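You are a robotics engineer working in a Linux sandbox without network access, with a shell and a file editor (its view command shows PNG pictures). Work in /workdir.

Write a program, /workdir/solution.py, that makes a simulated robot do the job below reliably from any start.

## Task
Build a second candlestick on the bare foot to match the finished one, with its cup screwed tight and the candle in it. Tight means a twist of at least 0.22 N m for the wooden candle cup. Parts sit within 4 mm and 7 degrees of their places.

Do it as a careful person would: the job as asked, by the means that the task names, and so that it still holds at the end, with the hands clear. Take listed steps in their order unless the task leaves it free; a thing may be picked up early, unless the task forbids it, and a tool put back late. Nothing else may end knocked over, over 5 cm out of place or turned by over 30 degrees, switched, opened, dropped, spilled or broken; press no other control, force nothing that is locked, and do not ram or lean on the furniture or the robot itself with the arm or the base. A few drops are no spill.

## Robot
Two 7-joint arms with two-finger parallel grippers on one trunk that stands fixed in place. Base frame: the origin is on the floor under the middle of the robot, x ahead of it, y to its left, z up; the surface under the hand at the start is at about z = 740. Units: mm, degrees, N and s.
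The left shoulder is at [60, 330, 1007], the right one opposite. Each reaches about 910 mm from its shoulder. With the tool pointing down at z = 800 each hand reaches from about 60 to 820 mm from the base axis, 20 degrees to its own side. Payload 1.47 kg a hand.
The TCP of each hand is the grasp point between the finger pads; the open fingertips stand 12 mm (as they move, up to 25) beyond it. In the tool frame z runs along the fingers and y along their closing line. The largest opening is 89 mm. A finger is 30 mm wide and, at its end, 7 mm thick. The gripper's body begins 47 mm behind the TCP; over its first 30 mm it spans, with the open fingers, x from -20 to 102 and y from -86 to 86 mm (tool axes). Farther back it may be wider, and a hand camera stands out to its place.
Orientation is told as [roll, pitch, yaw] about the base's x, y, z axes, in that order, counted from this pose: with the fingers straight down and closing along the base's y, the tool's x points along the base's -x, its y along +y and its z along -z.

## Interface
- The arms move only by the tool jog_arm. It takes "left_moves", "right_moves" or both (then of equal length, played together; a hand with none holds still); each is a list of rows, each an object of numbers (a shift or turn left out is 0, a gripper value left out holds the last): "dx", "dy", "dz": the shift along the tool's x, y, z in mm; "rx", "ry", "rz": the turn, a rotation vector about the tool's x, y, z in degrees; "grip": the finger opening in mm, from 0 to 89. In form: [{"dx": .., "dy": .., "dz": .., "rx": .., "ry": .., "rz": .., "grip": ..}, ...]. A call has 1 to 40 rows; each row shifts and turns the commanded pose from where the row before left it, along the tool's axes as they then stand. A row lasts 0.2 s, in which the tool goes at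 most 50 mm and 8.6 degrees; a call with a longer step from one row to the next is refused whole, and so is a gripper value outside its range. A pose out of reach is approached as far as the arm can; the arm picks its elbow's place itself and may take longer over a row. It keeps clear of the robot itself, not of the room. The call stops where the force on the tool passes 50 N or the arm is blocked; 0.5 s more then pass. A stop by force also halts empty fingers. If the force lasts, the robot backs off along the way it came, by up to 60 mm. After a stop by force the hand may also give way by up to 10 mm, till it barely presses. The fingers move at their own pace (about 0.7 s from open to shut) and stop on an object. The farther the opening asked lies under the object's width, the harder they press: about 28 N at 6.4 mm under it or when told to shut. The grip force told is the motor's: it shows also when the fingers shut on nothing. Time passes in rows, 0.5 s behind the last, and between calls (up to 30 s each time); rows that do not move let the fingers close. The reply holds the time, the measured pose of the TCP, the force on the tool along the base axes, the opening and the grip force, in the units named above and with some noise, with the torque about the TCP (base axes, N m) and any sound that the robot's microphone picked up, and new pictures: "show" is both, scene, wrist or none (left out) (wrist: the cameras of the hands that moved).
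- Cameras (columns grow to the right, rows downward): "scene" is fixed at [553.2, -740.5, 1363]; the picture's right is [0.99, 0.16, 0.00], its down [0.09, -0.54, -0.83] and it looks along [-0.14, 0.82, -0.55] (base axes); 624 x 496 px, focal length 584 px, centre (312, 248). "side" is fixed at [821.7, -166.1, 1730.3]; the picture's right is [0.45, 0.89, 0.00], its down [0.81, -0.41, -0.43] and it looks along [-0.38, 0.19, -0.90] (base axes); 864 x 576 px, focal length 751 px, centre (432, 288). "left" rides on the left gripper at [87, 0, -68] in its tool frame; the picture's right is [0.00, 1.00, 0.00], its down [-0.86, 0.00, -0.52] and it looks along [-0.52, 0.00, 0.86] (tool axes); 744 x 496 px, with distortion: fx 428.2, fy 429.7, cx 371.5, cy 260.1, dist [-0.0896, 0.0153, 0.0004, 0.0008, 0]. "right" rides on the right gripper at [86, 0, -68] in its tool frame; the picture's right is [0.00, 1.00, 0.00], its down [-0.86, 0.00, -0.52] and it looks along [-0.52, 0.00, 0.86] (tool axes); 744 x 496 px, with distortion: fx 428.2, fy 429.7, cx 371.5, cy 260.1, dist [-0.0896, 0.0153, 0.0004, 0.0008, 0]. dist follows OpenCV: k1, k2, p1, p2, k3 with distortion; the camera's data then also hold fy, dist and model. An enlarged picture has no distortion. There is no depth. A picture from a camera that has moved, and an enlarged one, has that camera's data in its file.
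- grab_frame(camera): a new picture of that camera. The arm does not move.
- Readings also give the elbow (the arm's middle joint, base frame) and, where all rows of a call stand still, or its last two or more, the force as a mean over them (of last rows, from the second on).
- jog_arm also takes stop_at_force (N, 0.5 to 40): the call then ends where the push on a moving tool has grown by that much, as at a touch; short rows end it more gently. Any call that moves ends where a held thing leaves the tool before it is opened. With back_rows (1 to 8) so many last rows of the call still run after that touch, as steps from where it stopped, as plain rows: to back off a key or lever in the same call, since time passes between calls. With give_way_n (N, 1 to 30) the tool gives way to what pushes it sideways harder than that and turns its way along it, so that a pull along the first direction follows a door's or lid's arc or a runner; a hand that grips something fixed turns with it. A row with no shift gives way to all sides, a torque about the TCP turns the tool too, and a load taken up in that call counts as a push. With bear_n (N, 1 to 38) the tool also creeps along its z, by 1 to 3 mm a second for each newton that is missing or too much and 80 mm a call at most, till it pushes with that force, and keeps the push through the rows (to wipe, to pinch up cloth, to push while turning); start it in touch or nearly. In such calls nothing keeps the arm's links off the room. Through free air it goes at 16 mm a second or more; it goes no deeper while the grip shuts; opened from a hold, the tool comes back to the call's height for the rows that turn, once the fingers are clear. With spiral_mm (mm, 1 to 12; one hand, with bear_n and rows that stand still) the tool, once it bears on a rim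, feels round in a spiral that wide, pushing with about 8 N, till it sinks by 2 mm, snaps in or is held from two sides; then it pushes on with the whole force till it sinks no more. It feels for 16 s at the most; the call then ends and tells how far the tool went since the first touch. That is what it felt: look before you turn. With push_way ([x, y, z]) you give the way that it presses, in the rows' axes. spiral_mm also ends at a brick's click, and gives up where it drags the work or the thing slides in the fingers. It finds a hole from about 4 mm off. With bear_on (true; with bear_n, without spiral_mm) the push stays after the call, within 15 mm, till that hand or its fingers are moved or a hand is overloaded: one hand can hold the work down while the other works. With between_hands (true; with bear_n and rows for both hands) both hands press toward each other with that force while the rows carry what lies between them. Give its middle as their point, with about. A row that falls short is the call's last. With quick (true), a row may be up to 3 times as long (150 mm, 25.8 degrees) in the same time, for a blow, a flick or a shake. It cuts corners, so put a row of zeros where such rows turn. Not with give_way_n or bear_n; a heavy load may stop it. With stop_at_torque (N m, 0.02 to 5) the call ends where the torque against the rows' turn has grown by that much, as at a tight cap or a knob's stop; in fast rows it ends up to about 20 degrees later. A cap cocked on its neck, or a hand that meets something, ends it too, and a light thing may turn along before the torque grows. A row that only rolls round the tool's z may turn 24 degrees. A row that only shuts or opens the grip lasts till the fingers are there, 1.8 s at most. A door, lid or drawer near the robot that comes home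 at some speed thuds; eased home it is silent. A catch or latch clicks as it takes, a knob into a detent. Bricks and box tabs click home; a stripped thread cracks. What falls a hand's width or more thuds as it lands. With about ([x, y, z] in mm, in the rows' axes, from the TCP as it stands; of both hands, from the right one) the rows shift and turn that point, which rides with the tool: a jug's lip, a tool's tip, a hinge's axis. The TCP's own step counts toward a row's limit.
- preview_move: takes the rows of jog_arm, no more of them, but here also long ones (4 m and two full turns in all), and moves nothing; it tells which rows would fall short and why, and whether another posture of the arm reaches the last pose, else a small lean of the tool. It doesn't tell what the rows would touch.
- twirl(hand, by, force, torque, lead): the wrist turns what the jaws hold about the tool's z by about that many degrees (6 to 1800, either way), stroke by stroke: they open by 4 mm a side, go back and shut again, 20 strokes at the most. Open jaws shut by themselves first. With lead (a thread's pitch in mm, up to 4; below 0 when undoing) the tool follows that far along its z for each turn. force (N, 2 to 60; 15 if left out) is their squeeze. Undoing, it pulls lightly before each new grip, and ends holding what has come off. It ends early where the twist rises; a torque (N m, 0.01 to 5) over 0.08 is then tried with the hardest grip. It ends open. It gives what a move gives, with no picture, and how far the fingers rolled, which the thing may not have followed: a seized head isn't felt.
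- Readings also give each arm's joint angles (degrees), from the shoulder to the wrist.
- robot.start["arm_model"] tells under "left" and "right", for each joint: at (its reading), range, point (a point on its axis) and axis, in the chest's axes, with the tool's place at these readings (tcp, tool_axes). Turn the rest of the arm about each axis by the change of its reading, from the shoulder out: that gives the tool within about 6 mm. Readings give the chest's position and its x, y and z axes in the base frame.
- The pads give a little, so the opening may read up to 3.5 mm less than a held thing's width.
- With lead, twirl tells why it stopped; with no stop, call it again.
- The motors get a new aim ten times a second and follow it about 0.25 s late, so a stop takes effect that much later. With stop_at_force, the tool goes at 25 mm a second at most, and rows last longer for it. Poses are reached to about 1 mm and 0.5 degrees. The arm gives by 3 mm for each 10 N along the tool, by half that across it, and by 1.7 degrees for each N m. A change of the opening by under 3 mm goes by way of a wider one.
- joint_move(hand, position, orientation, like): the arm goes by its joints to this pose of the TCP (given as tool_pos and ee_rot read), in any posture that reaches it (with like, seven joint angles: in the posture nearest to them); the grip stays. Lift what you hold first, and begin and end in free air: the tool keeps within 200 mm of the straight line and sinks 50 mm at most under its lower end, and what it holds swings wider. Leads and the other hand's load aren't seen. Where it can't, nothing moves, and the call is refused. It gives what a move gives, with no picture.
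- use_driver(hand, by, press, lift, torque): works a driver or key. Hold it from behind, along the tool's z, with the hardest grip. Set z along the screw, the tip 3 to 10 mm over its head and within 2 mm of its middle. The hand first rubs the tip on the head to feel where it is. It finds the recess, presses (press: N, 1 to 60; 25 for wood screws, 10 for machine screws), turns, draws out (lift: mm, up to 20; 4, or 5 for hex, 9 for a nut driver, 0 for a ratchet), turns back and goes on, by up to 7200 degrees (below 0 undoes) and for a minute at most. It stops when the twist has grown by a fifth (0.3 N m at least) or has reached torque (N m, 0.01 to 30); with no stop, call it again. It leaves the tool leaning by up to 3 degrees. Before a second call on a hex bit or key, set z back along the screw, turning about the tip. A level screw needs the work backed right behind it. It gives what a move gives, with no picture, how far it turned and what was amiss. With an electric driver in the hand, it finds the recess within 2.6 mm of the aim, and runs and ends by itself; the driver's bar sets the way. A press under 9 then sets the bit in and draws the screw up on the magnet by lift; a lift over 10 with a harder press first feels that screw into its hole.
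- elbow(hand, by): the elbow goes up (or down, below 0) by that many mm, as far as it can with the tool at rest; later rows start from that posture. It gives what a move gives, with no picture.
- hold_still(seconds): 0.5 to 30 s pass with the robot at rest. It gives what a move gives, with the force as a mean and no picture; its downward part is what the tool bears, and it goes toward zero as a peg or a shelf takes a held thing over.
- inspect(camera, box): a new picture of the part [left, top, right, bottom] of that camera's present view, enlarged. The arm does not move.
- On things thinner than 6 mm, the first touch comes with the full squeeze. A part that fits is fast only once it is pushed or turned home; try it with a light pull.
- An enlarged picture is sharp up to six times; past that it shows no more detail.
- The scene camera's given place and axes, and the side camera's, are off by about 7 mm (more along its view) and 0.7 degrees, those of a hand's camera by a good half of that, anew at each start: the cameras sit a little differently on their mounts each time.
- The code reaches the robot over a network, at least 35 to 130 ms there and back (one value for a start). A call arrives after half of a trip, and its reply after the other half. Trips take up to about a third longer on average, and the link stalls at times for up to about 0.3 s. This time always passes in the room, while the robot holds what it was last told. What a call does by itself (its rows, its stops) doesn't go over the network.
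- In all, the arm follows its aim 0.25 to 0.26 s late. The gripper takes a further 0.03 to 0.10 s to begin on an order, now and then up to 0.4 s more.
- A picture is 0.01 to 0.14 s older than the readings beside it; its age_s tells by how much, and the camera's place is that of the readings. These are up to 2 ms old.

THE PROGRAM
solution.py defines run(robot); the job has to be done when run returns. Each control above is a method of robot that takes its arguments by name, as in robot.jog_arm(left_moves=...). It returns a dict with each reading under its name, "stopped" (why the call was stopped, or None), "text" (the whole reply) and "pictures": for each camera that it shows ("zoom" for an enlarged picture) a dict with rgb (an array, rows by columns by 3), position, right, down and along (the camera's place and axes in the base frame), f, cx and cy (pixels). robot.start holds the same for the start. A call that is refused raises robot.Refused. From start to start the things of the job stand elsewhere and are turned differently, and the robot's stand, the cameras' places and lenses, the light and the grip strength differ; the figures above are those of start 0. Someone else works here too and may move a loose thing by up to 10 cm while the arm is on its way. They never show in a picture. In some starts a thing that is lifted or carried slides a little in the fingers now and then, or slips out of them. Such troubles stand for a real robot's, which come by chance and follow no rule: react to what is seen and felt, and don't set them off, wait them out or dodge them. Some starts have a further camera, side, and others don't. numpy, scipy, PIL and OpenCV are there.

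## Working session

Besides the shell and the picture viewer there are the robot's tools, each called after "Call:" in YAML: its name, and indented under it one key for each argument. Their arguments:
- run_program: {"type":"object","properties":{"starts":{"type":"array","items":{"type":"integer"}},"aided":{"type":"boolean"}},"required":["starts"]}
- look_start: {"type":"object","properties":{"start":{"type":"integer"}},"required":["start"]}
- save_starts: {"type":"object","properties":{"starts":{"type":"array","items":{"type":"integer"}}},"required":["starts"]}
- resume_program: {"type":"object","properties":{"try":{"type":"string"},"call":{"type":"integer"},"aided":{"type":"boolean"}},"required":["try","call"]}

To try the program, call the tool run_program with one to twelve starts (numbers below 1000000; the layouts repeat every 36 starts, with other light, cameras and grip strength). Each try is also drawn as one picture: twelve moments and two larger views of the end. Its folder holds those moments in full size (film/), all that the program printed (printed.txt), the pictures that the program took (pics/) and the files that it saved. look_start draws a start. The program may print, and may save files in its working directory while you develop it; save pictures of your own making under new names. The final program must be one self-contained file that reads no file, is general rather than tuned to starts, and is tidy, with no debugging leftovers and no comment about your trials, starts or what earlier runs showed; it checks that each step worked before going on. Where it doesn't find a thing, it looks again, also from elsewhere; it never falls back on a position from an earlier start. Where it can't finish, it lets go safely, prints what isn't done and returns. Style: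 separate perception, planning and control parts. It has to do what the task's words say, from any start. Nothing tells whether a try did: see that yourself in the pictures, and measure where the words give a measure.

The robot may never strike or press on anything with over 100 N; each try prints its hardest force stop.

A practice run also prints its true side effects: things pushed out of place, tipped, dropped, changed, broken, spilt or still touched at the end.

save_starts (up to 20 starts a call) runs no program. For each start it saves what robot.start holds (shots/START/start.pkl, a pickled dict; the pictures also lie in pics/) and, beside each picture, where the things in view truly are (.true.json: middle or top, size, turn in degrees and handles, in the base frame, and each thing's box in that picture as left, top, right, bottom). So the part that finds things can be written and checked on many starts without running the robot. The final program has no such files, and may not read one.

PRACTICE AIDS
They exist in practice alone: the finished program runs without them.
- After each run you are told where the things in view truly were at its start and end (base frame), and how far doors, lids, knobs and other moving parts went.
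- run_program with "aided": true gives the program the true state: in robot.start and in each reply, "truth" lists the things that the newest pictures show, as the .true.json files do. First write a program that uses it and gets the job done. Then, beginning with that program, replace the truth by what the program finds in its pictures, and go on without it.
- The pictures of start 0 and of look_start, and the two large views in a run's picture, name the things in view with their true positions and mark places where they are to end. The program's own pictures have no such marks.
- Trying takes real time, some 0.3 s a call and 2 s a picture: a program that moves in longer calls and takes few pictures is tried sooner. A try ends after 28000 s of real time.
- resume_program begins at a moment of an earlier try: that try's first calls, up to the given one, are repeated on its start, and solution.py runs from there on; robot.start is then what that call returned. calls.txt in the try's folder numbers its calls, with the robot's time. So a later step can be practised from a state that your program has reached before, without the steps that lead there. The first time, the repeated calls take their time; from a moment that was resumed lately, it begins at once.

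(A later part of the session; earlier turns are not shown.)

```bash
cd /workdir; cat src/e_plan.py
```

```text
# --------------------------------------------------------------------------------------
# Planning
# --------------------------------------------------------------------------------------

HAND_OUTLINE = np.array([(95, 0, -70), (107, 0, -90), (-20, 0, -50), (-55, 0, -87), (-55, 0, -122)], float)
HEADINGS = np.arange(0.0, 360.0, 10.0)
LIFT = 100.0


def fingertip(opening):
    """How far the fingertips stand beyond the TCP; they swing on an arc as they close."""
    sine = 0.645 - (89.0 - opening) / 110.0
    return 12.3 + 55.0 * (math.sqrt(1.0 - sine * sine) - 0.7644)


def gripper_balls(opening):
    """Balls (x, y, z, radius) in the tool frame that cover the hand above its pads' ends."""
    tip, half = fingertip(opening), opening / 2.0
    balls = []
    for side in (-1, 1):
        balls += [(x, side * (half + 3.5), tip - back, 4.5)
                  for x in (-11.5, -4, 4, 11.5) for back in (4.5, 12, 20, 28, 35)]
        balls += [(0, side * (half + 8), tip - back, 9) for back in (16, 28)]
        balls += [(0, side * (half + 14), tip - 46, 15), (0, side * (half + 28), tip - 60, 13),
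                  (0, side * (half / 2 + 42), tip - 82, 14), (0, side * 48, -168, 12)]
        for y in (12, 36):
            balls += [(-8, side * y, -60, 13), (15, side * y, -60, 13), (2, side * y, -84, 26)]
        balls += [(0, side * 22, -112, 34), (0, side * 16, -140, 38)]
        balls += [(x, side * 12, z, 8) for x in (-48, -38) for z in (-94, -105, -116)]
    balls += [(54, 0, -114, 9), (70, 0, -103, 9), (90, 0, -86, 21), (0, 0, -175, 42),
              (0, 0, -215, 48), (0, 0, -260, 52)]
    return np.array(balls, float)


def clearance(centres, radii, posts):
    """Least gap of the balls (..., n, 3) to each upright post (x, y, radius, bottom, top)."""
    centres = centres[..., None, :].astype(np.float32)
    posts = np.asarray(posts, np.float32)
    across = np.hypot(centres[..., 0] - posts[:, 0], centres[..., 1] - posts[:, 1]) - posts[:, 2]
    along = np.maximum(centres[..., 2] - posts[:, 4], posts[:, 3] - centres[..., 2])
    gap = np.hypot(np.maximum(across, 0), np.maximum(along, 0)) + np.minimum(np.maximum(across, along), 0)
    return (gap - radii[:, None]).min(-2)


class ArmModel:
    """Kinematics of one arm, for many postures at once (joint angles in degrees)."""

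    STRETCHED_ELBOW = 23.0

    def __init__(self, description, chest):
        self.zero = np.array(description["at"], float)
        self.limits = np.array(description["range"], float)
        self.points = np.array(description["point"], float) + chest
        self.axes = unit(np.array(description["axis"], float))
        self.tcp = np.array(description["tcp"], float) + chest
        self.tool_axes = Rotation.from_matrix(np.array(description["tool_axes"]).T).as_matrix()
        self.shoulder = self.points[1]
        wrist = self.tool_axes.T @ (self.points[5] - self.tcp)
        self.wrist = wrist * UP
        self.reach = np.linalg.norm(np.diff(self.points[[1, 3, 5]], axis=0), axis=1).sum() + np.hypot(*wrist[:2])

    def forward(self, postures):
        """TCP, tool axes, and each joint's point and axis."""
        angles = np.radians(np.atleast_2d(postures) - self.zero)
        rotation = np.tile(np.eye(3), (len(angles), 1, 1))
        shift = np.zeros((len(angles), 3))
        points, axes = [], []
        for point, axis, angle in zip(self.points, self.axes, angles.T):
            points.append(rotation @ point + shift)
            axes.append(rotation @ axis)
            cross = np.cross(np.eye(3), axis)
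            angle = angle[:, None, None]
            rotation = rotation @ (np.eye(3) + np.sin(angle) * cross
                                   + (1 - np.cos(angle)) * (cross @ cross))
            shift = points[-1] - rotation @ point
        return (rotation @ self.tcp + shift, rotation @ self.tool_axes,
                np.stack(points, 1), np.stack(axes, 1))

    def solve(self, positions, rotations, seeds, steps=30):
        """Postures for tool poses, keeping each seed's upper-arm roll; and which were found."""
        postures = np.array(np.atleast_2d(seeds), float)
        free = [0, 1, 3, 4, 5, 6]
        for _ in range(steps):
            tcp, axes_now, points, axes = self.forward(postures)
            twist = Rotation.from_matrix(rotations @ axes_now.transpose(0, 2, 1)).as_rotvec()
            error = np.hstack([(positions - tcp) / 300.0, twist])
            miss = np.linalg.norm(error, axis=1)
            if miss.max() < 1e-4:
                break
            jacobian = np.concatenate([np.cross(axes, tcp[:, None] - points) / 300.0, axes], 2)[:, free]
            damping = (1e-5 + 0.02 * miss ** 2)[:, None, None] * np.eye(6)
            step = np.degrees(np.linalg.solve(jacobian @ jacobian.transpose(0, 2, 1) + damping,
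                                              jacobian @ error[..., None])[..., 0])
            postures[:, free] += step / np.maximum(1.0, np.abs(step).max(1, keepdims=True) / 30.0)
            postures[:, 3] = np.maximum(postures[:, 3], self.STRETCHED_ELBOW + 3.0)
        return postures, miss < 2e-3

    def bearing(self, position):
        """Heading from the shoulder to a position."""
        offset = np.asarray(position)[..., :2] - self.shoulder[:2]
        return np.degrees(np.arctan2(offset[..., 1], offset[..., 0]))

    def postures_for(self, positions, rotations, rolls=(0.0, -35.0, 35.0)):
        """All the ways found to reach each pose: the pose's index and the posture."""
        index = np.tile(np.arange(len(positions)), 2 * len(rolls))
        seeds = np.tile([0.0, 25.0, 0.0, 105.0, 0.0, 55.0, 0.0], (len(index), 1))
        seeds[:, 2] = np.repeat(rolls, 2 * len(positions))
        seeds[:, 0] = self.axes[0, 2] * (self.bearing(positions[index]) - self.bearing(
            self.forward(seeds)[2][:, 4]))
        flipped = (np.arange(len(index)) // len(positions)) % 2 == 1
        _, tool, _, axes = self.forward(seeds)
        wanted = rotations[index][:, :, 2]
        hinge = unit(np.cross(axes[:, 4], wanted)) * np.sign(
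            np.sum(np.cross(axes[:, 4], tool[:, :, 2]) * axes[:, 5], 1, keepdims=True))
        hinge[flipped] *= -1
        seeds[:, 4] = self._turn_onto(axes[:, 5], hinge, axes[:, 4])
        _, tool, _, axes = self.forward(seeds)
        seeds[:, 5] += self._turn_onto(tool[:, :, 2], wanted, axes[:, 5])
        _, tool, _, axes = self.forward(seeds)
        seeds[:, 6] += self._turn_onto(tool[:, :, 0], rotations[index][:, :, 0], axes[:, 6])
        postures, found = self.solve(positions[index], rotations[index], seeds)
        postures = (postures + 180.0) % 360.0 - 180.0
        found &= self.slack(postures) > 0
        return index[found], postures[found]

    @staticmethod
    def _turn_onto(start, end, axis):
        return np.degrees(np.arctan2(np.sum(np.cross(start, end) * axis, 1), np.sum(start * end, 1)))

    def roll_left(self, posture):
        """How far the tool can still roll on about its z, and how far back."""
        roll = posture[6] * np.sign(self.axes[6] @ self.tool_axes[:, 2])
        reach = np.abs(self.limits[6]).min() - 13.0
        return reach - roll, reach + roll

    def slack(self, postures):
        """Degrees left before a joint's limit or a singular posture."""
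        to_limits = np.minimum(postures - self.limits[:, 0], self.limits[:, 1] - postures).min(-1)
        return np.minimum.reduce([to_limits - 4.0, postures[..., 3] - self.STRETCHED_ELBOW - 8.0,
                                  np.abs(postures[..., 5]) - 8.0])

    def balls(self, postures, hand_balls):
        """Centres and radii of the balls that cover the hand, then the wrist and forearm."""
        tcp, tool, points, axes = self.forward(postures)
        hand = tcp[:, None] + hand_balls[:, :3] @ tool.transpose(0, 2, 1)
        elbow, wrist, hinge = points[:, 3], points[:, 4], axes[:, 5]
        arm = [wrist - 35 * hinge, wrist + 35 * hinge]
        arm += [wrist + share * (elbow - wrist) for share in (0.25, 0.5, 0.75, 1.0)]
        radii = np.r_[hand_balls[:, 3], 62, 62, 75, 80, 85, 85]
        return np.concatenate([hand, np.stack(arm, 1)], 1), radii


@dataclass
class Grasp:
    """How a hand holds a part: the tool's axes in the part's frame, and its base in the tool's."""
    shape: Shape
    axes: np.ndarray
    anchor: np.ndarray
    width: float
    spare: float
    tilt: float = 0.0
    was_tried: bool = False

    @classmethod
    def standing(cls, shape, lean, side=0.0, spare=24.0):
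        """The part's axis runs through the pads' lowest corner, or their middle if upright."""
        axes = tool_rotation(0.0, lean)
        corner = np.array([15.0 * np.sign(lean), side * RING_MIDDLE, fingertip(shape.width)])
        pad_height = max(shape.pad_height, (axes @ corner)[2] - np.min(HAND_OUTLINE @ axes[2]) + 10.0)
        if pad_height > max(shape.pad_height, shape.band[1] - 12.0):
            return None
        anchor = corner + axes.T @ np.array([np.sign(lean), 0.0, -pad_height])
        return cls(shape, axes, anchor, shape.width, spare)

    @classmethod
    def fallen(cls, shape, axes, along_pad, height, spare):
        """The given point of the pads' ends meets the part's axis at a height."""
        width = shape.height if abs(axes[2, 1]) > 0.5 else shape.width
        anchor = np.array([along_pad, 0.0, fingertip(width) - 5.0]) - axes[2] * height
        return cls(shape, axes, anchor, width, spare)

    @property
    def gape(self):
        return min(89.0, self.width + self.spare)

    def tool_pose(self, pose, heading):
        """Where the tool is for a pose of the part; a tilted part sets the heading itself."""
        if np.hypot(*pose.axis[:2]) > 0.01:
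            heading = math.degrees(math.atan2(pose.axis[1], pose.axis[0]))
        tilt = angle_between(pose.axis, UP)
        rotation = Rotation.from_euler("ZY", [heading, tilt], degrees=True).as_matrix() @ self.axes
        return pose.base - rotation @ self.anchor, rotation

    def part_pose(self, position, rotation):
        return Pose(position + rotation @ self.anchor, rotation @ self.axes[2])

    def take(self, pose, position, rotation):
        """Notes where the part stood as the fingers closed; they bring it to their middle."""
        across = self.anchor[1]
        self.anchor = rotation.T @ (pose.base - position)
        self.anchor[1] = across
        self.tilt = round(angle_between(pose.axis, UP))

    def follow(self, pose, position, rotation):
        """Takes over the pose in which the part was seen, with the tool at the given one."""
        self.anchor = rotation.T @ (pose.base - position)
        self.axes = self.axes @ turn(np.cross(rotation.T @ pose.axis, self.axes[2]))

    def clears_table(self, tilt):
        position, rotation = self.tool_pose(Pose.resting(self.shape, np.zeros(2), tilt), 0.0)
        tips = np.array([(x, 0.0, fingertip(self.width)) for x in (-15.0, 15.0)])
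        return (rotation[2, 2] < -0.4 and position[2] + np.min(tips @ rotation[2]) > TABLE_Z + 1.5
                and position[2] + np.min(HAND_OUTLINE @ rotation[2]) > TABLE_Z + 8.0)

    def load_balls(self, slide=0.0):
        """Small balls in the tool frame, all round the held part and the way it may slide."""
        angles = np.arange(8) * math.pi / 4.0
        circle = self.shape.radius * np.c_[np.cos(angles), np.sin(angles), 0.0 * angles]
        points = np.vstack([circle + z * UP for z in np.linspace(-slide, self.shape.height, 3)] + [-slide * UP])
        return np.c_[self.anchor + points @ self.axes, np.full(len(points), 4.0)]


@dataclass
class Stance:
    """A pose of the part, the hand's heading, and the posture at the top of a straight way down."""
    pose: Pose
    heading: float
    top: np.ndarray
    cost: float


class Planner:
    """Chooses postures and routes for one arm among upright posts."""

    TRANSIT_GAP = 22.0
    PARKED = np.array([-25.0, -36.0, 0.0, 128.0, 0.0, 88.0, -120.0])
    MAST = (40.0, 0.0, 45.0, TABLE_Z, 2000.0)
    TABLE = (0.0, 0.0, 5000.0, 0.0, TABLE_Z)

    def __init__(self, model):
        self.model = model
        self.own_base = (*model.shoulder[:2], 70.0, TABLE_Z, model.shoulder[2] + 70.0)

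    def posts_of_arm(self, posture):
        centres, radii = self.model.balls(posture, np.array([(0, 0, -30, 90), (40, 0, -110, 90),
                                                             (0, 0, -220, 70)], float))
        return [(x, y, r, z - r, z + r) for (x, y, z), r in zip(centres[0], radii)]

    def gaps(self, postures, hand_balls, posts):
        """For each posture, the gaps of hand and arm to each post, the table and the robot."""
        centres, radii = self.model.balls(postures, hand_balls)
        to_wrist = len(hand_balls) + 2
        return np.hstack([clearance(centres, radii, [*posts, self.MAST, self.TABLE]),
                          clearance(centres[:, :to_wrist], radii[:to_wrist], [self.own_base])])

    def stances(self, grasp, ways, rise, opening, posts, least_gap=4.0):
        """Of the ways (pose, heading), those to which the grasp can come straight down."""
        positions, rotations = map(np.array, zip(*(grasp.tool_pose(*way) for way in ways)))
        hand_balls = gripper_balls(opening)
        centres = positions[:, None] + hand_balls[:, :3] @ rotations.transpose(0, 2, 1)
        hand_gap = clearance(centres, hand_balls[:, 3], [*posts, self.MAST, self.own_base]).min(1)
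        stretch = np.linalg.norm(positions + rotations @ self.model.wrist - self.model.shoulder, axis=1)
        clear = np.flatnonzero((hand_gap >= least_gap) & (stretch < self.model.reach))
        if not len(clear):
            return []
        index, postures = self.model.postures_for(positions[clear], rotations[clear])
        index = clear[index]
        slack, arm_gap = np.full((2, len(index)), np.inf)
        swing = np.zeros(len(index))
        for height in np.linspace(0.0, rise, 2 + int(rise // 45)) if len(index) else ():
            raised, found = self.model.solve(positions[index] + height * UP, rotations[index], postures, 8)
            swing = np.maximum(swing, np.abs(raised - postures).max(1))
            postures = raised
            slack = np.minimum(slack, np.where(found, self.model.slack(postures), -1.0))
            arm_gap = np.minimum(arm_gap, self.gaps(postures, hand_balls[:0], posts).min(1))
        good = (slack > 0) & (arm_gap > 8.0) & (swing < 35.0)
        inward = np.sum(rotations[index, :2, 2] * unit(self.model.shoulder[:2] - positions[index, :2]), 1)
        cost = (np.maximum(0.0, 22.0 - hand_gap[index]) * 0.25 + np.maximum(0.0, 22.0 - slack) * 0.2
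                + np.maximum(0.0, 45.0 - arm_gap) * 0.05 + np.abs(postures[:, 2]) * 0.02 + swing * 0.04
                + np.maximum(0.0, inward + 0.3) * 2.5 + (postures[:, 5] < 0) * 2.0)
        return [Stance(*ways[index[i]], postures[i], cost[i]) for i in np.flatnonzero(good)]

    def route(self, start, goal, hand_balls, posts):
        """Postures that lead from start to goal with room to spare, or None."""
        ends = np.array([start, goal])
        needed = np.minimum(self.gaps(ends, hand_balls, posts).min(0) - 2.0, self.TRANSIT_GAP)
        for stops in self.detours(ends):
            route = [start, *stops, goal]
            line = np.vstack([np.linspace(a, b, 2 + int(np.abs(b - a).max() / 3.0))
                              for a, b in zip(route, route[1:])])
            if (self.gaps(line, hand_balls, posts) >= needed).all():
                return route
        return None

    def detours(self, ends):
        """Ever longer ways between two postures, as the postures to pass through."""
        yield []
        positions, rotations, _, _ = self.model.forward(ends)
        inward = unit((self.model.shoulder - positions) * [1, 1, 0])
        for height, back in ((60, 0), (120, 0), (180, 0), (120, 80), (240, 80), (240, 160), (320, 160)):
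            raised, found = self.model.solve(positions + height * UP + back * inward, rotations, ends)
            found &= self.model.slack(raised) > -3.0
            yield from (raised[keep] for keep in ([0], [1], [0, 1]) if found[keep].all())
        folded = ends.copy()
        folded[:, 1:4] = self.PARKED[1:4]
        yield folded


@dataclass
class Move:
    """Which hand takes a thing, how, and where it takes it."""
    hand: str
    grasp: Grasp
    source: Stance
    target: Stance

    @property
    def cost(self):
        return self.source.cost + self.target.cost + 0.02 * np.abs(self.source.top - self.target.top).max()

    @property
    def ends_on_stick(self):
        return self.target.pose.base[2] > TABLE_Z + 1.0 and self.target.pose.axis[2] > 0.99


def cheapest(moves):
    return min(moves, key=lambda move: move.cost, default=None)


def pairings(hand, grasp, sources, targets):
    return [Move(hand, grasp, *pair) for pair in itertools.product(sources[:10], targets[:10])]


class Tactics:
    """Chooses the next move from what the scene holds."""

    def __init__(self, scene, planners):
        self.scene, self.planners = scene, planners
        self.failures = []

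    def next_move(self, part):
        """The next move towards getting a part onto the stick, or None."""
        if part is not CANDLE and not self.can_screw(0.0 if self.scene.built else 4.0):
            return self.sliding_into_reach()
        freeing = self.gap_to_foot(part) < -4.0 and self.sliding_stick(lambda: self.gap_to_foot(part) > 18.0)
        return freeing or self.fetching(part) or self.sliding_stick(
            lambda: (part is CANDLE or self.can_screw(6.0)) and self.fetching(part))

    def gap_to_foot(self, part):
        """Below zero where a dropped part leans on the foot; it lies down once that is slid away."""
        apart = self.scene.pose(part.name).middle(part) - self.scene.pose(FOOT.name).base
        return np.linalg.norm(apart[:2]) - FOOT.radius - part.radius

    def fetching(self, part):
        pose, thing = self.scene.pose(part.name), self.scene.things[part.name]
        if not thing.tilt:
            return self.mounting(part, pose) or self.bringing_near(part, pose)
        return self.righting(part, pose, thing.tilt)

    def posts(self, hand, without=()):
        other = next(planner for name, planner in self.planners.items() if name != hand)
        return self.scene.posts(without) + other.posts_of_arm(other.PARKED)

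    def stances(self, hand, *demands):
        """The planner's stances, best first; one in which a step has failed counts as worse."""
        stances = self.planners[hand].stances(*demands)
        for stance, (its_hand, posture) in itertools.product(stances, self.failures):
            stance.cost += 3.0 * (its_hand == hand and np.abs(stance.top - posture).max() < 25.0)
        return sorted(stances, key=lambda stance: stance.cost)

    def on_table(self, hand, grasp, poses, rise=LIFT):
        """Stances for taking a part from, or setting it at, any of the poses."""
        ways = [(pose, heading) for pose in poses
                for heading in (HEADINGS if abs(pose.axis[2]) > 0.99 else [0.0])]
        return self.stances(hand, grasp, ways, rise, grasp.gape, self.posts(hand, [grasp.shape.name]))

    def on_stick(self, hand, grasp):
        """Stances for lowering a part to its seat."""
        part, planner = grasp.shape, self.planners[hand]
        seat = Pose(self.scene.seat(part).base + UP * (BOSS_TOP - DISC_TOP) * (part is RING))
        posts = self.posts(hand, [part.name, FOOT.name])
        if part not in (CUP, CANDLE):
            posts.append((*seat.base[:2], ROD_RADIUS, TABLE_Z, TABLE_Z + ROD_TOP))
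        rise = max(TABLE_Z + ROD_TOP + 35.0 - seat.base[2], 50.0)
        stances = self.stances(hand, grasp, [(seat, heading) for heading in HEADINGS], rise,
                               part.width + 10.0, posts, 3.0)
        return [stance for stance in stances if part is not CUP or planner.model.roll_left(stance.top)[0] > 150.0]

    @staticmethod
    def grasps(shape, leans, spare=24.0):
        sides = (-1.0, 1.0) if shape is RING else (0.0,)
        return filter(None, (Grasp.standing(shape, lean, side, spare) for lean in leans for side in sides))

    def mounting(self, part, pose):
        """The best move that takes a standing part straight to its seat, or None."""
        usual, others = ((0,), (0,)) if part is CUP else ((40,), (40, 45, 50, 55))
        for leans, spare in ((usual, 24.0), (others, 13.0)):
            moves = []
            for hand, grasp in itertools.product(self.planners, self.grasps(part, leans, spare)):
                sources = self.on_table(hand, grasp, [pose])
                moves += pairings(hand, grasp, sources, sources and self.on_stick(hand, grasp))
            if moves:
                return cheapest(moves)
        return None

    def free_spots(self, part, hand, near):
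        """Roomy spots on the table that are handy for an arm, the nearer ones first."""
        spots = np.mgrid[300.0:760.0:30.0, -420.0:421.0:30.0].reshape(2, -1).T
        room = self.scene.room_at(spots, [part.name]) - part.radius
        handy = np.linalg.norm(spots - self.planners[hand].model.shoulder[:2], axis=1) - 500.0
        cost = np.abs(handy) + 0.3 * np.linalg.norm(spots - near[:2], axis=1) - 4.0 * np.minimum(room, 70.0)
        chosen = []
        for index in np.argsort(cost):
            if room[index] > 20.0 and all(np.linalg.norm(spots[index] - spot) > 70.0 for spot in chosen):
                chosen.append(spots[index])
        return chosen[:8]

    def setting_down(self, hand, grasp, tilt, near, is_good=lambda pose: True):
        """Stances for setting a held part down at a tilt, in the first free spot that is good."""
        for spot in self.free_spots(grasp.shape, hand, near):
            poses = [Pose.resting(grasp.shape, spot, tilt, heading) for heading in (HEADINGS if tilt else [0.0])]
            for stance in self.on_table(hand, grasp, poses)[:6 if tilt else 1]:
                if is_good(stance.pose):
                    return [stance]
        return []

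    def bringing_near(self, part, pose):
        """A move that takes a standing part to where it can be mounted from, or None."""
        for grasp in self.grasps(part, (40, 50, 20, 0, -30, -45, -55, -65), 14.0):
            for hand in self.planners:
                sources = self.on_table(hand, grasp, [pose], 85.0)
                targets = sources and self.setting_down(hand, grasp, 0.0, pose.base,
                                                        lambda there: self.mounting(part, there))
                if targets:
                    return cheapest(pairings(hand, grasp, sources, targets))
        return None

    @staticmethod
    def grasps_of_fallen(part, tilt, end_tilt):
        """For each way to turn the hand, the most central hold that clears the table at both tilts.

        A part that is only to be carried may also be taken by its two ends.
        """
        leans = (0, -20, 20, -30, 30, -40, 35, -45, 40, -50, 45, -55, 50, -60, -65)
        spread = min(np.ptp(part.band) / 2.0 - 2.0, 14.0)
        ways = [(tool_rotation(90.0 - 90.0 * side, lean + side * tilt), np.mean(part.band), spread)
                for lean in leans for side in (1, -1)]
        if tilt == end_tilt == 90.0:
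            ways += [(turn(math.radians(lean) * UP) @ [[0, 0, 1], [side, 0, 0], [0, side, 0]], part.height / 2.0, 0.0)
                     for lean in (0, -30, 30, -50, 50, -62, 62) for side in (1, -1)]
        for spare, (axes, middle, spread) in itertools.product((24.0, 11.0), ways):
            holds = sorted(itertools.product((0.0, -6.0, 6.0, -11.0, 11.0), np.linspace(-spread, spread, 5)),
                           key=lambda hold: abs(hold[0]) + 0.5 * abs(hold[1]))
            grasps = (Grasp.fallen(part, axes, along, middle + up, spare) for along, up in holds)
            yield from itertools.islice((grasp for grasp in grasps
                                         if grasp.clears_table(tilt) and grasp.clears_table(end_tilt)), 1)

    def righting(self, part, pose, tilt, may_turn=True):
        """A move that stands a fallen part up, or at least brings it nearer to that, or None."""
        poses = [pose] if 180 in part.tilts else [pose, pose.reversed(part)]
        is_squat = part.height < 1.3 * part.radius
        ends = [end for end in ((0.0, 47.0, 68.0, 90.0) if is_squat else (0.0, 90.0)) if end < tilt - 30.0]
        ends += [tilt] * may_turn
        for end in ends:
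            def is_good(there):
                return end < min(tilt, 90.0) or self.righting(part, there, end, False)

            for grasp, hand in itertools.product(self.grasps_of_fallen(part, tilt, end), self.planners):
                sources = self.on_table(hand, grasp, poses)
                targets = sources and self.setting_down(hand, grasp, end, pose.base, is_good)
                if targets:
                    return cheapest(pairings(hand, grasp, sources, targets))
        return None

    def screwing(self, hand):
        """Stances for turning the cup from above."""
        apart = np.linalg.norm(self.scene.pose(FOOT.name).base - self.scene.pose(FINISHED.name).base)
        has_room = apart > HAND_OUTLINE[:, 0].max() + CUP.radius + 10.0
        return self.on_stick(hand, Grasp.standing(CUP, 0)) if has_room else []

    def can_screw(self, margin):
        """Whether a hand could turn the cup even if the foot stood farther off by the margin."""
        for hand, planner in self.planners.items():
            outward = unit((self.scene.pose(FOOT.name).base - planner.model.shoulder) * [1, 1, 0])
            with self.scene.supposing(FOOT.name, margin * outward):
                if self.screwing(hand):
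                    return True
        return False

    def sliding_into_reach(self):
        return self.sliding_stick(lambda: self.can_screw(8.0))

    def sliding_stick(self, is_good):
        """The shortest slide of the stick over the table after which things are good, or None."""
        base = self.scene.pose(FOOT.name).base
        room_now = self.scene.room_at(base[None, :2], [FOOT.name])[0]
        inward = unit(min(((planner.model.shoulder - base) * [1, 1, 0] for planner in self.planners.values()),
                          key=np.linalg.norm))
        angles = np.radians(sorted(range(-150, 181, 30), key=abs))
        for length, angle in itertools.product((25.0, 35.0, 45.0, 70.0, 100.0, 140.0), angles):
            shift = turn(angle * UP) @ inward * length
            path = np.linspace(base, base + shift, 8)[:, :2]
            if self.scene.room_at(path, [FOOT.name]).min() < min(FOOT.radius + 8.0, room_now - 1.0):
                continue
            with self.scene.supposing(FOOT.name, shift):
                helps = is_good()
            move = helps and cheapest(self.slides(shift))
            if move:
                return move
        return None

    def slides(self, shift):
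        """Moves that take hold of the stick low down and slide it, keeping the hand's heading."""
        def stances(hand, grasp):
            ways = [(self.scene.pose(FOOT.name), heading) for heading in HEADINGS]
            return self.stances(hand, grasp, ways, ROD_TOP, grasp.gape, self.posts(hand), 2.0)

        for hand, grasp in itertools.product(self.planners, self.grasps(self.scene.stick, (40, 55))):
            sources = stances(hand, grasp)
            with self.scene.supposing(FOOT.name, shift):
                targets = stances(hand, grasp)
            yield from (Move(hand, grasp, source, target) for source, target in itertools.product(sources, targets)
                        if source.heading == target.heading and np.abs(source.top - target.top).max() < 35.0)
```

```bash
cd /workdir; cat src/f_hand.py src/g_job.py
```

```text
# --------------------------------------------------------------------------------------
# Control
# --------------------------------------------------------------------------------------

class Link:
    """Calls the robot and keeps its newest readings."""

    def __init__(self, robot):
        self.robot = robot
        self.readings = dict(robot.start)

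    def call(self, control, **arguments):
        try:
            reply = getattr(self.robot, control)(**arguments)
        except self.robot.Refused as refusal:
            raise Refusal(f"{control} was refused: {refusal}") from refusal
        self.readings.update(reply)
        return reply


class Hand:
    """Moves one arm and its gripper, and notices when what it holds is gone."""

    LONGEST_SWING = np.array([30.0, 30.0, 30.0, 30.0, 70.0, 70.0, 70.0])

    def __init__(self, link, name):
        self.link, self.name = link, name
        self.model = ArmModel(link.readings["arm_model"][name], np.array(link.readings["chest position"]))
        self.planner = Planner(self.model)
        self.grasp = None
        self.safe_height = TABLE_Z + FINISHED.height + LIFT

    def reading(self, what):
        return np.array(self.link.readings[f"{self.name}_{what}"], float)

    @property
    def position(self):
        return self.reading("tool_pos")

    @property
    def rotation(self):
        return Rotation.from_euler("xyz", self.reading("ee_rot"), degrees=True).as_matrix() @ TOOL_DOWN

    @property
    def posture(self):
        return self.reading("joint angles")

    @property
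    def opening(self):
        return float(self.reading("opening"))

    @property
    def load_pose(self):
        return self.grasp.part_pose(self.position, self.rotation)

    @property
    def load_level(self):
        return self.load_pose.base[2] - TABLE_Z

    def call(self, control, **arguments):
        """Calls a control and returns why it was stopped, if it was."""
        stopped = self.link.call(control, **arguments)["stopped"]
        if self.grasp and "left the tool" in (stopped or ""):
            self.link.call("hold_still", seconds=1.0)
        if self.grasp and self.opening < self.grasp.width - 9.0:
            lost, self.grasp = self.grasp.shape, None
            raise Setback(f"the {lost.name} slipped out of the {self.name} hand")
        return stopped

    def jog(self, rows, **options):
        for first in range(0, len(rows), 40):
            stopped = self.call("jog_arm", **{f"{self.name}_moves": rows[first:first + 40]}, **options)
            if stopped:
                return stopped
        return None

    def feel_towards(self, position, rotation=None, step=25.0, **options):
        """Goes straight to a pose in rows of about the given step, unless it is stopped."""
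        start = self.rotation
        shift = position - self.position
        twist = np.zeros(3) if rotation is None else Rotation.from_matrix(start.T @ rotation).as_rotvec()
        count = max(1, math.ceil(np.linalg.norm(shift) / step), math.ceil(np.linalg.norm(twist) / 0.12))
        rows = []
        for row in range(count):
            values = np.r_[(start @ turn(twist * row / count)).T @ shift, np.degrees(twist)] / count
            rows.append(dict(zip(("dx", "dy", "dz", "rx", "ry", "rz"), values.tolist())))
        return self.jog(rows, **options)

    def glide(self, position, rotation=None, step=25.0, **options):
        """Goes straight to a pose through what should be free air."""
        if self.feel_towards(position, rotation, step, **options):
            raise Setback(f"the {self.name} hand met something")

    def settle(self, position, rotation, tolerance=0.65, **options):
        """Corrects the pose until it reads right."""
        for _ in range(6):
            miss = np.linalg.norm((self.position - position) * [1.0, 1.0, 0.7])
            if miss < tolerance and Rotation.from_matrix(self.rotation.T @ rotation).magnitude() < 0.012:
                return
            self.glide(position, rotation, **options)

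    def press(self, force, rows=3, **options):
        """Creeps straight down until the tool bears with the force."""
        return self.jog([{"dz": 0.0}] * rows, bear_n=force, push_way=(self.rotation.T @ -UP).tolist(), **options)

    def roll(self, angle, step=22.0, **options):
        """Turns the tool about its own z; clockwise, seen from behind, for a positive angle."""
        count = math.ceil(abs(angle) / step)
        return self.jog([{"rz": angle / count} for _ in range(count)], **options)

    def grip(self, opening):
        self.jog([{"grip": float(np.clip(opening, 0.0, 89.0))}])

    def close(self, grasp):
        self.grip(0.0)
        if abs(self.opening - grasp.width) > 6.0:
            raise Setback(f"the {self.name} hand did not get hold of the {grasp.shape.name}")

    def let_go(self):
        self.grasp = None
        self.grip(self.opening + 10.0)

    def put_down_here(self):
        """Lowers what it holds, and lets go once that rests on something."""
        if self.feel_towards(self.position - (self.load_level + 5.0) * UP, step=3.0, stop_at_force=3.0):
            self.let_go()

    def rise(self):
        """Goes straight up to the height from which it came down."""
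        if self.position[2] < self.safe_height - 3.0:
            self.glide(np.r_[self.position[:2], self.safe_height], step=18.0)

    def travel(self, goal, posts, likely_posts):
        """Goes to a posture; where the robot refuses a step, it is jogged and the rest planned anew."""
        for _ in range(10):
            steps = self.steps_to(goal, posts, likely_posts)
            try:
                while steps:
                    self.swing_to(steps[0])
                    steps.pop(0)
            except Refusal:
                self.trace_to(steps.pop(0))
            if not steps:
                return
        raise Setback(f"the {self.name} arm did not get through")

    def steps_to(self, goal, posts, likely_posts):
        """Postures along a route that clears the posts and, if it can, the likely ones too."""
        balls = gripper_balls(self.opening)
        if self.grasp:
            balls = np.vstack([balls, self.grasp.load_balls(slide=12.0)])
        routes = (self.planner.route(self.posture, goal, balls, posts + likely_posts[:count])
                  for count in range(len(likely_posts), -1, -1))
        route = next(filter(None, routes), None)
        if route is None:
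            raise Setback(f"no free route for the {self.name} arm")
        return [posture for start, end in zip(route, route[1:]) for posture in np.linspace(
            start, end, 1 + math.ceil(np.max(np.abs(end - start) / self.LONGEST_SWING)))[1:]]

    def swing_to(self, posture):
        (position,), (rotation,), _, _ = self.model.forward(posture)
        angles = Rotation.from_matrix(rotation @ TOOL_DOWN).as_euler("xyz", degrees=True)
        stopped = self.call("joint_move", hand=self.name, position=position.tolist(),
                            orientation=angles.tolist(), like=posture.tolist())
        self.safe_height = self.position[2]
        if stopped:
            raise Setback(f"the {self.name} arm was stopped on its way")

    def trace_to(self, posture):
        """Jogs the tool along the curve on which the joints would have taken it."""
        positions, rotations, _, _ = self.model.forward(np.linspace(self.posture, posture, 5)[1:])
        for position, rotation in zip(positions, rotations):
            self.glide(position, rotation, stop_at_force=10.0)
            self.safe_height = self.position[2]


class Job:
    """Builds the candlestick step by step, and looks at the table anew after every setback."""

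    MOST_STEPS = 70
    MOST_SETBACKS = 14
    HOVER = 45.0
    TIGHTENING_TORQUE = 0.38
    VIEWS = np.array([[12, -32, 0, 108, 0, 100, -165], [2, 1, 0, 90, 31, 88, -89], [28, -21, 0, 118, -17, 56, 34],
                      [36, 10, 0, 80, -29, 100, 115], [22, 12, 0, 72, 0, 92, 22]], float)
    OTHER_VIEWS = np.array([[-22, -1, 0, -2, 7, 3, 12], [21, -4, 0, 4, -4, -10, 10]], float)

    def __init__(self, robot):
        self.link = Link(robot)
        self.hands = {name: Hand(self.link, name) for name in HANDS}
        self.fixed_cameras = [camera for camera in robot.start["pictures"] if camera not in HANDS]
        self.scene = Scene([*HANDS, *self.fixed_cameras])
        self.tactics = Tactics(self.scene, {name: hand.planner for name, hand in self.hands.items()})
        self.scene_is_stale = True
        self.last_held = None
        self.last_goal = None, None
        self.cup_is_tight = False

    # The course of the job

    def build(self):
        for _ in range(self.MOST_STEPS):
            try:
                if self.scene_is_stale:
                    self.survey()
                elif self.remaining():
                    self.advance()
                else:
                    return self.park()
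            except Setback as setback:
                print(f"Setback: {setback}.")
                self.scene_is_stale = True
                self.tactics.failures.append(self.last_goal)
                if len(self.tactics.failures) > self.MOST_SETBACKS:
                    break
        raise GiveUp("too many attempts failed")

    def remaining(self):
        """What is still to do, in words."""
        steps = [f"put the {part.name} on" for part in PARTS if part not in self.scene.built]
        return steps + ["screw the cup tight"] * (not self.cup_is_tight)

    @property
    def next_part(self):
        return next((part for part in PARTS if part not in self.scene.built), None)

    @property
    def laden_hand(self):
        return next((hand for hand in self.hands.values() if hand.grasp), None)

    def advance(self):
        if self.laden_hand:
            return self.resume_carrying(self.laden_hand)
        if CUP in self.scene.built and not self.cup_is_tight:
            return self.screw_cup()
        if self.next_part in self.scene.missing(None):
            return self.survey()
        move = self.tactics.next_move(self.next_part)
        if move is None:
            raise Setback(f"found no way to bring the {self.next_part.name} to the foot")
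        hand = self.hands[move.hand]
        if move.grasp.shape is self.scene.stick:
            return self.slide_stick(hand, move)
        self.pick_up(hand, move)
        return self.mount(hand, move.target) if move.ends_on_stick else self.set_down(hand, move.target)

    def resume_carrying(self, hand):
        """Goes on with a part that is still held after a setback, or sets it down for a new try."""
        grasp = hand.grasp
        may_mount = grasp.shape is self.next_part and grasp.tilt == 0.0 and self.tactics.can_screw(0.0)
        stances = may_mount and self.tactics.on_stick(hand.name, grasp)
        if stances and not grasp.was_tried:
            return self.mount(hand, stances[0])
        return self.put_away(hand)

    def put_away(self, hand):
        near = self.scene.pose(FOOT.name).base
        stances = self.tactics.setting_down(hand.name, hand.grasp, hand.grasp.tilt, near)
        if not stances:
            raise Setback(f"found no free spot for the {hand.grasp.shape.name}")
        self.set_down(hand, stances[0])

    def stop_safely(self):
        """Sets down what is held and takes the hands away, as far as that can be done."""
        with contextlib.suppress(Setback):
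            self.withdraw()
            if self.laden_hand:
                self.put_away(self.laden_hand)
        with contextlib.suppress(Setback):
            if self.laden_hand:
                self.laden_hand.put_down_here()
            self.withdraw()
            self.park()

    # Looking

    def look(self, camera):
        hand = self.hands.get(camera)
        if hand:
            hand.call("hold_still", seconds=0.5)
        reply = self.link.call("grab_frame", camera=camera)
        picture = Picture(camera, reply["pictures"][camera], self.scene.adjustment.mounts)
        if hand:
            picture.ride_on(hand.position, hand.rotation, hand.opening)
        return picture

    def look_around(self, change):
        """Pictures from the fixed cameras and from each free hand in each of the views."""
        self.park()
        pictures = [self.look(camera) for camera in self.fixed_cameras]
        for hand in self.hands.values():
            if not hand.grasp:
                hand.grip(89.0)
                for view in self.VIEWS + change:
                    self.travel(hand, view)
                    pictures.append(self.look(hand.name))
                self.park()
        return pictures

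    def survey(self):
        """Finds the foot and the loose parts; if any is missing, looks again from elsewhere."""
        self.withdraw()
        held = self.laden_hand and self.laden_hand.grasp.shape
        is_first = self.scene.table is None
        for change in (0.0, *self.OTHER_VIEWS):
            pictures = self.look_around(change)
            if is_first:
                self.scene.first_survey(pictures)
            else:
                self.scene.survey(pictures, held, self.last_held)
            missing = self.scene.missing(held)
            if not missing:
                break
        if {FOOT, FINISHED, self.next_part} & set(missing):
            raise GiveUp(f"could not find the {' and the '.join(shape.name for shape in missing)}")
        self.scene_is_stale = False

    def confirm(self, picture, name, in_front=()):
        """Checks that a thing is where it is expected, and takes its exact place from the picture."""
        fit = self.scene.sight(picture, name, 0.0, in_front)
        if fit.support < 0.52:
            raise Setback(f"the {name} is not where it was")
        self.scene.adjustment.solve()

    # Moving about

    def travel(self, hand, posture):
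        other = next(other for other in self.hands.values() if other is not hand)
        held = [hand.grasp.shape.name] if hand.grasp else []
        self.last_goal = hand.name, posture
        hand.travel(posture, self.scene.posts(held) + other.planner.posts_of_arm(other.posture),
                    self.scene.likely_posts())

    def park(self, but=None):
        for hand in self.hands.values():
            if hand is not but and np.abs(hand.posture - Planner.PARKED).max() > 8.0:
                self.travel(hand, Planner.PARKED)

    def withdraw(self):
        for hand in self.hands.values():
            if not hand.grasp:
                hand.let_go()
            hand.rise()

    # Handling

    def approach(self, hand, grasp, stance):
        """Brings the open fingers round a thing, checking on the way that it is still there."""
        name = grasp.shape.name
        self.park(but=hand)
        hand.grip(grasp.gape)
        self.travel(hand, stance.top)
        self.scene.put(grasp.shape, stance.pose, 1.0)
        for height in (self.HOVER, 0.0):
            position, rotation = grasp.tool_pose(self.scene.pose(name), stance.heading)
            hand.glide(position + height * UP, rotation, stop_at_force=8.0)
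            self.confirm(self.look(hand.name), name)
        hand.settle(*grasp.tool_pose(self.scene.pose(name), stance.heading), 0.8, stop_at_force=6.0)

    def pick_up(self, hand, move):
        grasp = move.grasp
        self.approach(hand, grasp, move.source)
        hand.close(grasp)
        grasp.take(self.scene.pose(grasp.shape.name), hand.position, hand.rotation)
        hand.grasp, self.last_held = grasp, grasp.shape
        hand.rise()

    def set_down(self, hand, stance):
        grasp = hand.grasp
        self.park(but=hand)
        self.travel(hand, stance.top)
        self.check_hold(hand, self.look(hand.name))
        position, rotation = grasp.tool_pose(stance.pose, stance.heading)
        hand.glide(position + 30.0 * UP, rotation, stop_at_force=6.0)
        hand.feel_towards(position - 6.0 * UP, rotation, 2.0, stop_at_force=3.0)
        self.scene.put(grasp.shape, Pose.resting(grasp.shape, hand.load_pose.base))
        self.scene_is_stale = grasp.tilt > 0.0
        hand.let_go()
        hand.grip(grasp.gape)
        hand.rise()

    def slide_stick(self, hand, move):
        self.approach(hand, move.grasp, move.source)
        hand.close(move.grasp)
        shift = move.target.pose.base - move.source.pose.base
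        hand.glide(hand.position + shift, step=4.0, stop_at_force=15.0)
        self.scene.put(self.scene.stick, Pose(self.scene.pose(FOOT.name).base + shift))
        hand.grip(move.grasp.gape)
        hand.glide(hand.position + self.HOVER * UP)
        self.confirm(self.look(hand.name), FOOT.name)
        self.scene_is_stale = self.last_held not in (None, *self.scene.built)
        hand.rise()

    @staticmethod
    def check_hold(hand, picture):
        pose = held_pose(picture, hand.grasp.shape, hand.load_pose, hand.rotation[:, 1])
        hand.grasp.follow(pose, hand.position, hand.rotation)

    def mount(self, hand, stance):
        """Lowers the held part over the rod, or into the cup, and leaves it on its seat."""
        grasp, part = hand.grasp, hand.grasp.shape
        self.park(but=hand)
        self.travel(hand, stance.top)
        picture = self.look(hand.name)
        self.check_hold(hand, picture)
        picture.cover(hand.position + grasp.load_balls()[:, :3] @ hand.rotation.T)
        self.confirm(picture, FOOT.name)
        grasp.was_tried = True
        self.thread_on(hand, stance.heading)
        self.lower(hand)
        if part is CUP and angle_between(hand.rotation[:, 2], -UP) < 2.0:
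            self.spin_cup(hand)
        if part is not RING:
            self.scene.put(self.scene.stick, Pose.resting(self.scene.stick, hand.load_pose.base), 3.0)
        hand.let_go()
        hand.glide(hand.position + self.HOVER * UP, step=12.0)
        self.confirm_seated(self.look(hand.name), part)
        hand.rise()

    def thread_on(self, hand, heading):
        """Gets the held part over the rod's end or into the cup's rim, feeling for it if need be."""
        grasp, part = hand.grasp, hand.grasp.shape
        entry = SEATS[CUP] + CUP.height if part is CANDLE else ROD_TOP

        def tool_at(level):
            position, rotation = grasp.tool_pose(Pose(self.scene.pose(FOOT.name).base + level * UP), heading)
            against_drift = RING_DRIFT * np.sign(grasp.anchor[1]) * rotation[:, 1] * (part is RING)
            return position + against_drift, rotation

        hand.glide(*tool_at(entry + 14.0), stop_at_force=4.0)
        hand.settle(*tool_at(entry + 3.0), stop_at_force=4.0)
        hand.feel_towards(*tool_at(max(entry - 12.0, LANDINGS[part] - 2.0)), 1.5, stop_at_force=3.0)
        entered = max(entry - 7.0, LANDINGS[part] + 2.5)
        if hand.load_level > entered:
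            hand.press(4.0, spiral_mm=4.0)
        self.scene.put(self.scene.stick, self.scene.pose(FOOT.name), 1.5)
        if hand.load_level > entered:
            raise Setback(f"the {part.name} did not go on")

    @staticmethod
    def lower(hand):
        """Brings the held part down until it rests, and works it loose where it binds on the way."""
        part = hand.grasp.shape

        def rests_above(level, step, force):
            return hand.load_level > level and hand.feel_towards(hand.position - (hand.load_level - level) * UP,
                                                                 step=step, stop_at_force=force)

        for push in (5.0, 8.0, 12.0, None):
            if not (rests_above(LANDINGS[part] + 6.0, 10.0, 8.0) or rests_above(LANDINGS[part] - 8.0, 1.5, 3.0)):
                raise Setback(f"the {part.name} met no seat")
            if hand.load_level < LANDINGS[part] + 10.0 or push is None:
                return
            hand.press(push, spiral_mm=2.0)

    def confirm_seated(self, picture, part):
        self.confirm(picture, FOOT.name, [(part, self.scene.seat(part))])
        seat = self.scene.seat(part)
        fit = fit_outline(picture, part, seat, np.diag([2.0, 2.0, 3.0]), (), self.scene.solids([part.name]))
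        if fit.support < 0.5 or fit.pose.base[2] - seat.base[2] > (8.0 if part is CUP else 3.5):
            raise Setback(f"the {part.name} is not on its seat")
        self.scene.add_to_stick(part)

    # The cup's thread

    def screw_cup(self):
        """Runs the cup down its thread stroke by stroke, and then twists it tight."""
        options = [(stance.cost, name, stance) for name in HANDS for stance in self.tactics.screwing(name)]
        if not options:
            move = self.tactics.sliding_into_reach()
            if move is None:
                raise Setback("the cup is out of reach")
            return self.slide_stick(self.hands[move.hand], move)
        _, name, stance = min(options, key=lambda option: option[0])
        hand = self.hands[name]
        self.park(but=hand)
        hand.grip(CUP.width + 16.0)
        self.travel(hand, stance.top)
        for _ in range(8):
            self.regrip_cup(hand, hand.model.roll_left(hand.posture)[1])
            if self.spin_cup(hand):
                break
        stops = 0
        for _ in range(8):
            self.regrip_cup(hand, max(0.0, 90.0 - hand.model.roll_left(hand.posture)[0]))
            hand.press(12.0)
            stops = stops + 1 if hand.roll(42.0, 3.0, bear_n=12.0, stop_at_torque=self.TIGHTENING_TORQUE) else 0
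            if stops == 2:
                break
        hand.grip(CUP.width + 16.0)
        hand.rise()
        if stops < 2:
            raise Setback("the cup did not become tight")
        self.cup_is_tight = True

    def regrip_cup(self, hand, back):
        """Opens, turns back, and takes hold of the cup again squarely from above."""
        grasp = Grasp.standing(CUP, 0)
        hand.grip(CUP.width + 16.0)
        hand.roll(-back)
        self.scene.put(self.scene.stick, self.scene.pose(FOOT.name), 3.0)
        self.confirm(self.look(hand.name), FOOT.name)
        heading = math.degrees(math.atan2(-hand.rotation[1, 0], -hand.rotation[0, 0]))
        hand.settle(*grasp.tool_pose(Pose(self.scene.seat(CUP).base + 2.0 * UP), heading), stop_at_force=8.0)
        hand.close(grasp)

    @staticmethod
    def spin_cup(hand):
        """Turns the cup on as far as the wrist goes; tells whether it met its seat."""
        return hand.roll(hand.model.roll_left(hand.posture)[0], 20.0, bear_n=4.0, stop_at_torque=0.1)


def run(robot):
    job = Job(robot)
    try:
        job.build()
    except Exception as reason:
        print(f"Stopping: {reason}. Not done: {', '.join(job.remaining()) or 'take the hands away'}.")
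        job.stop_safely()
```

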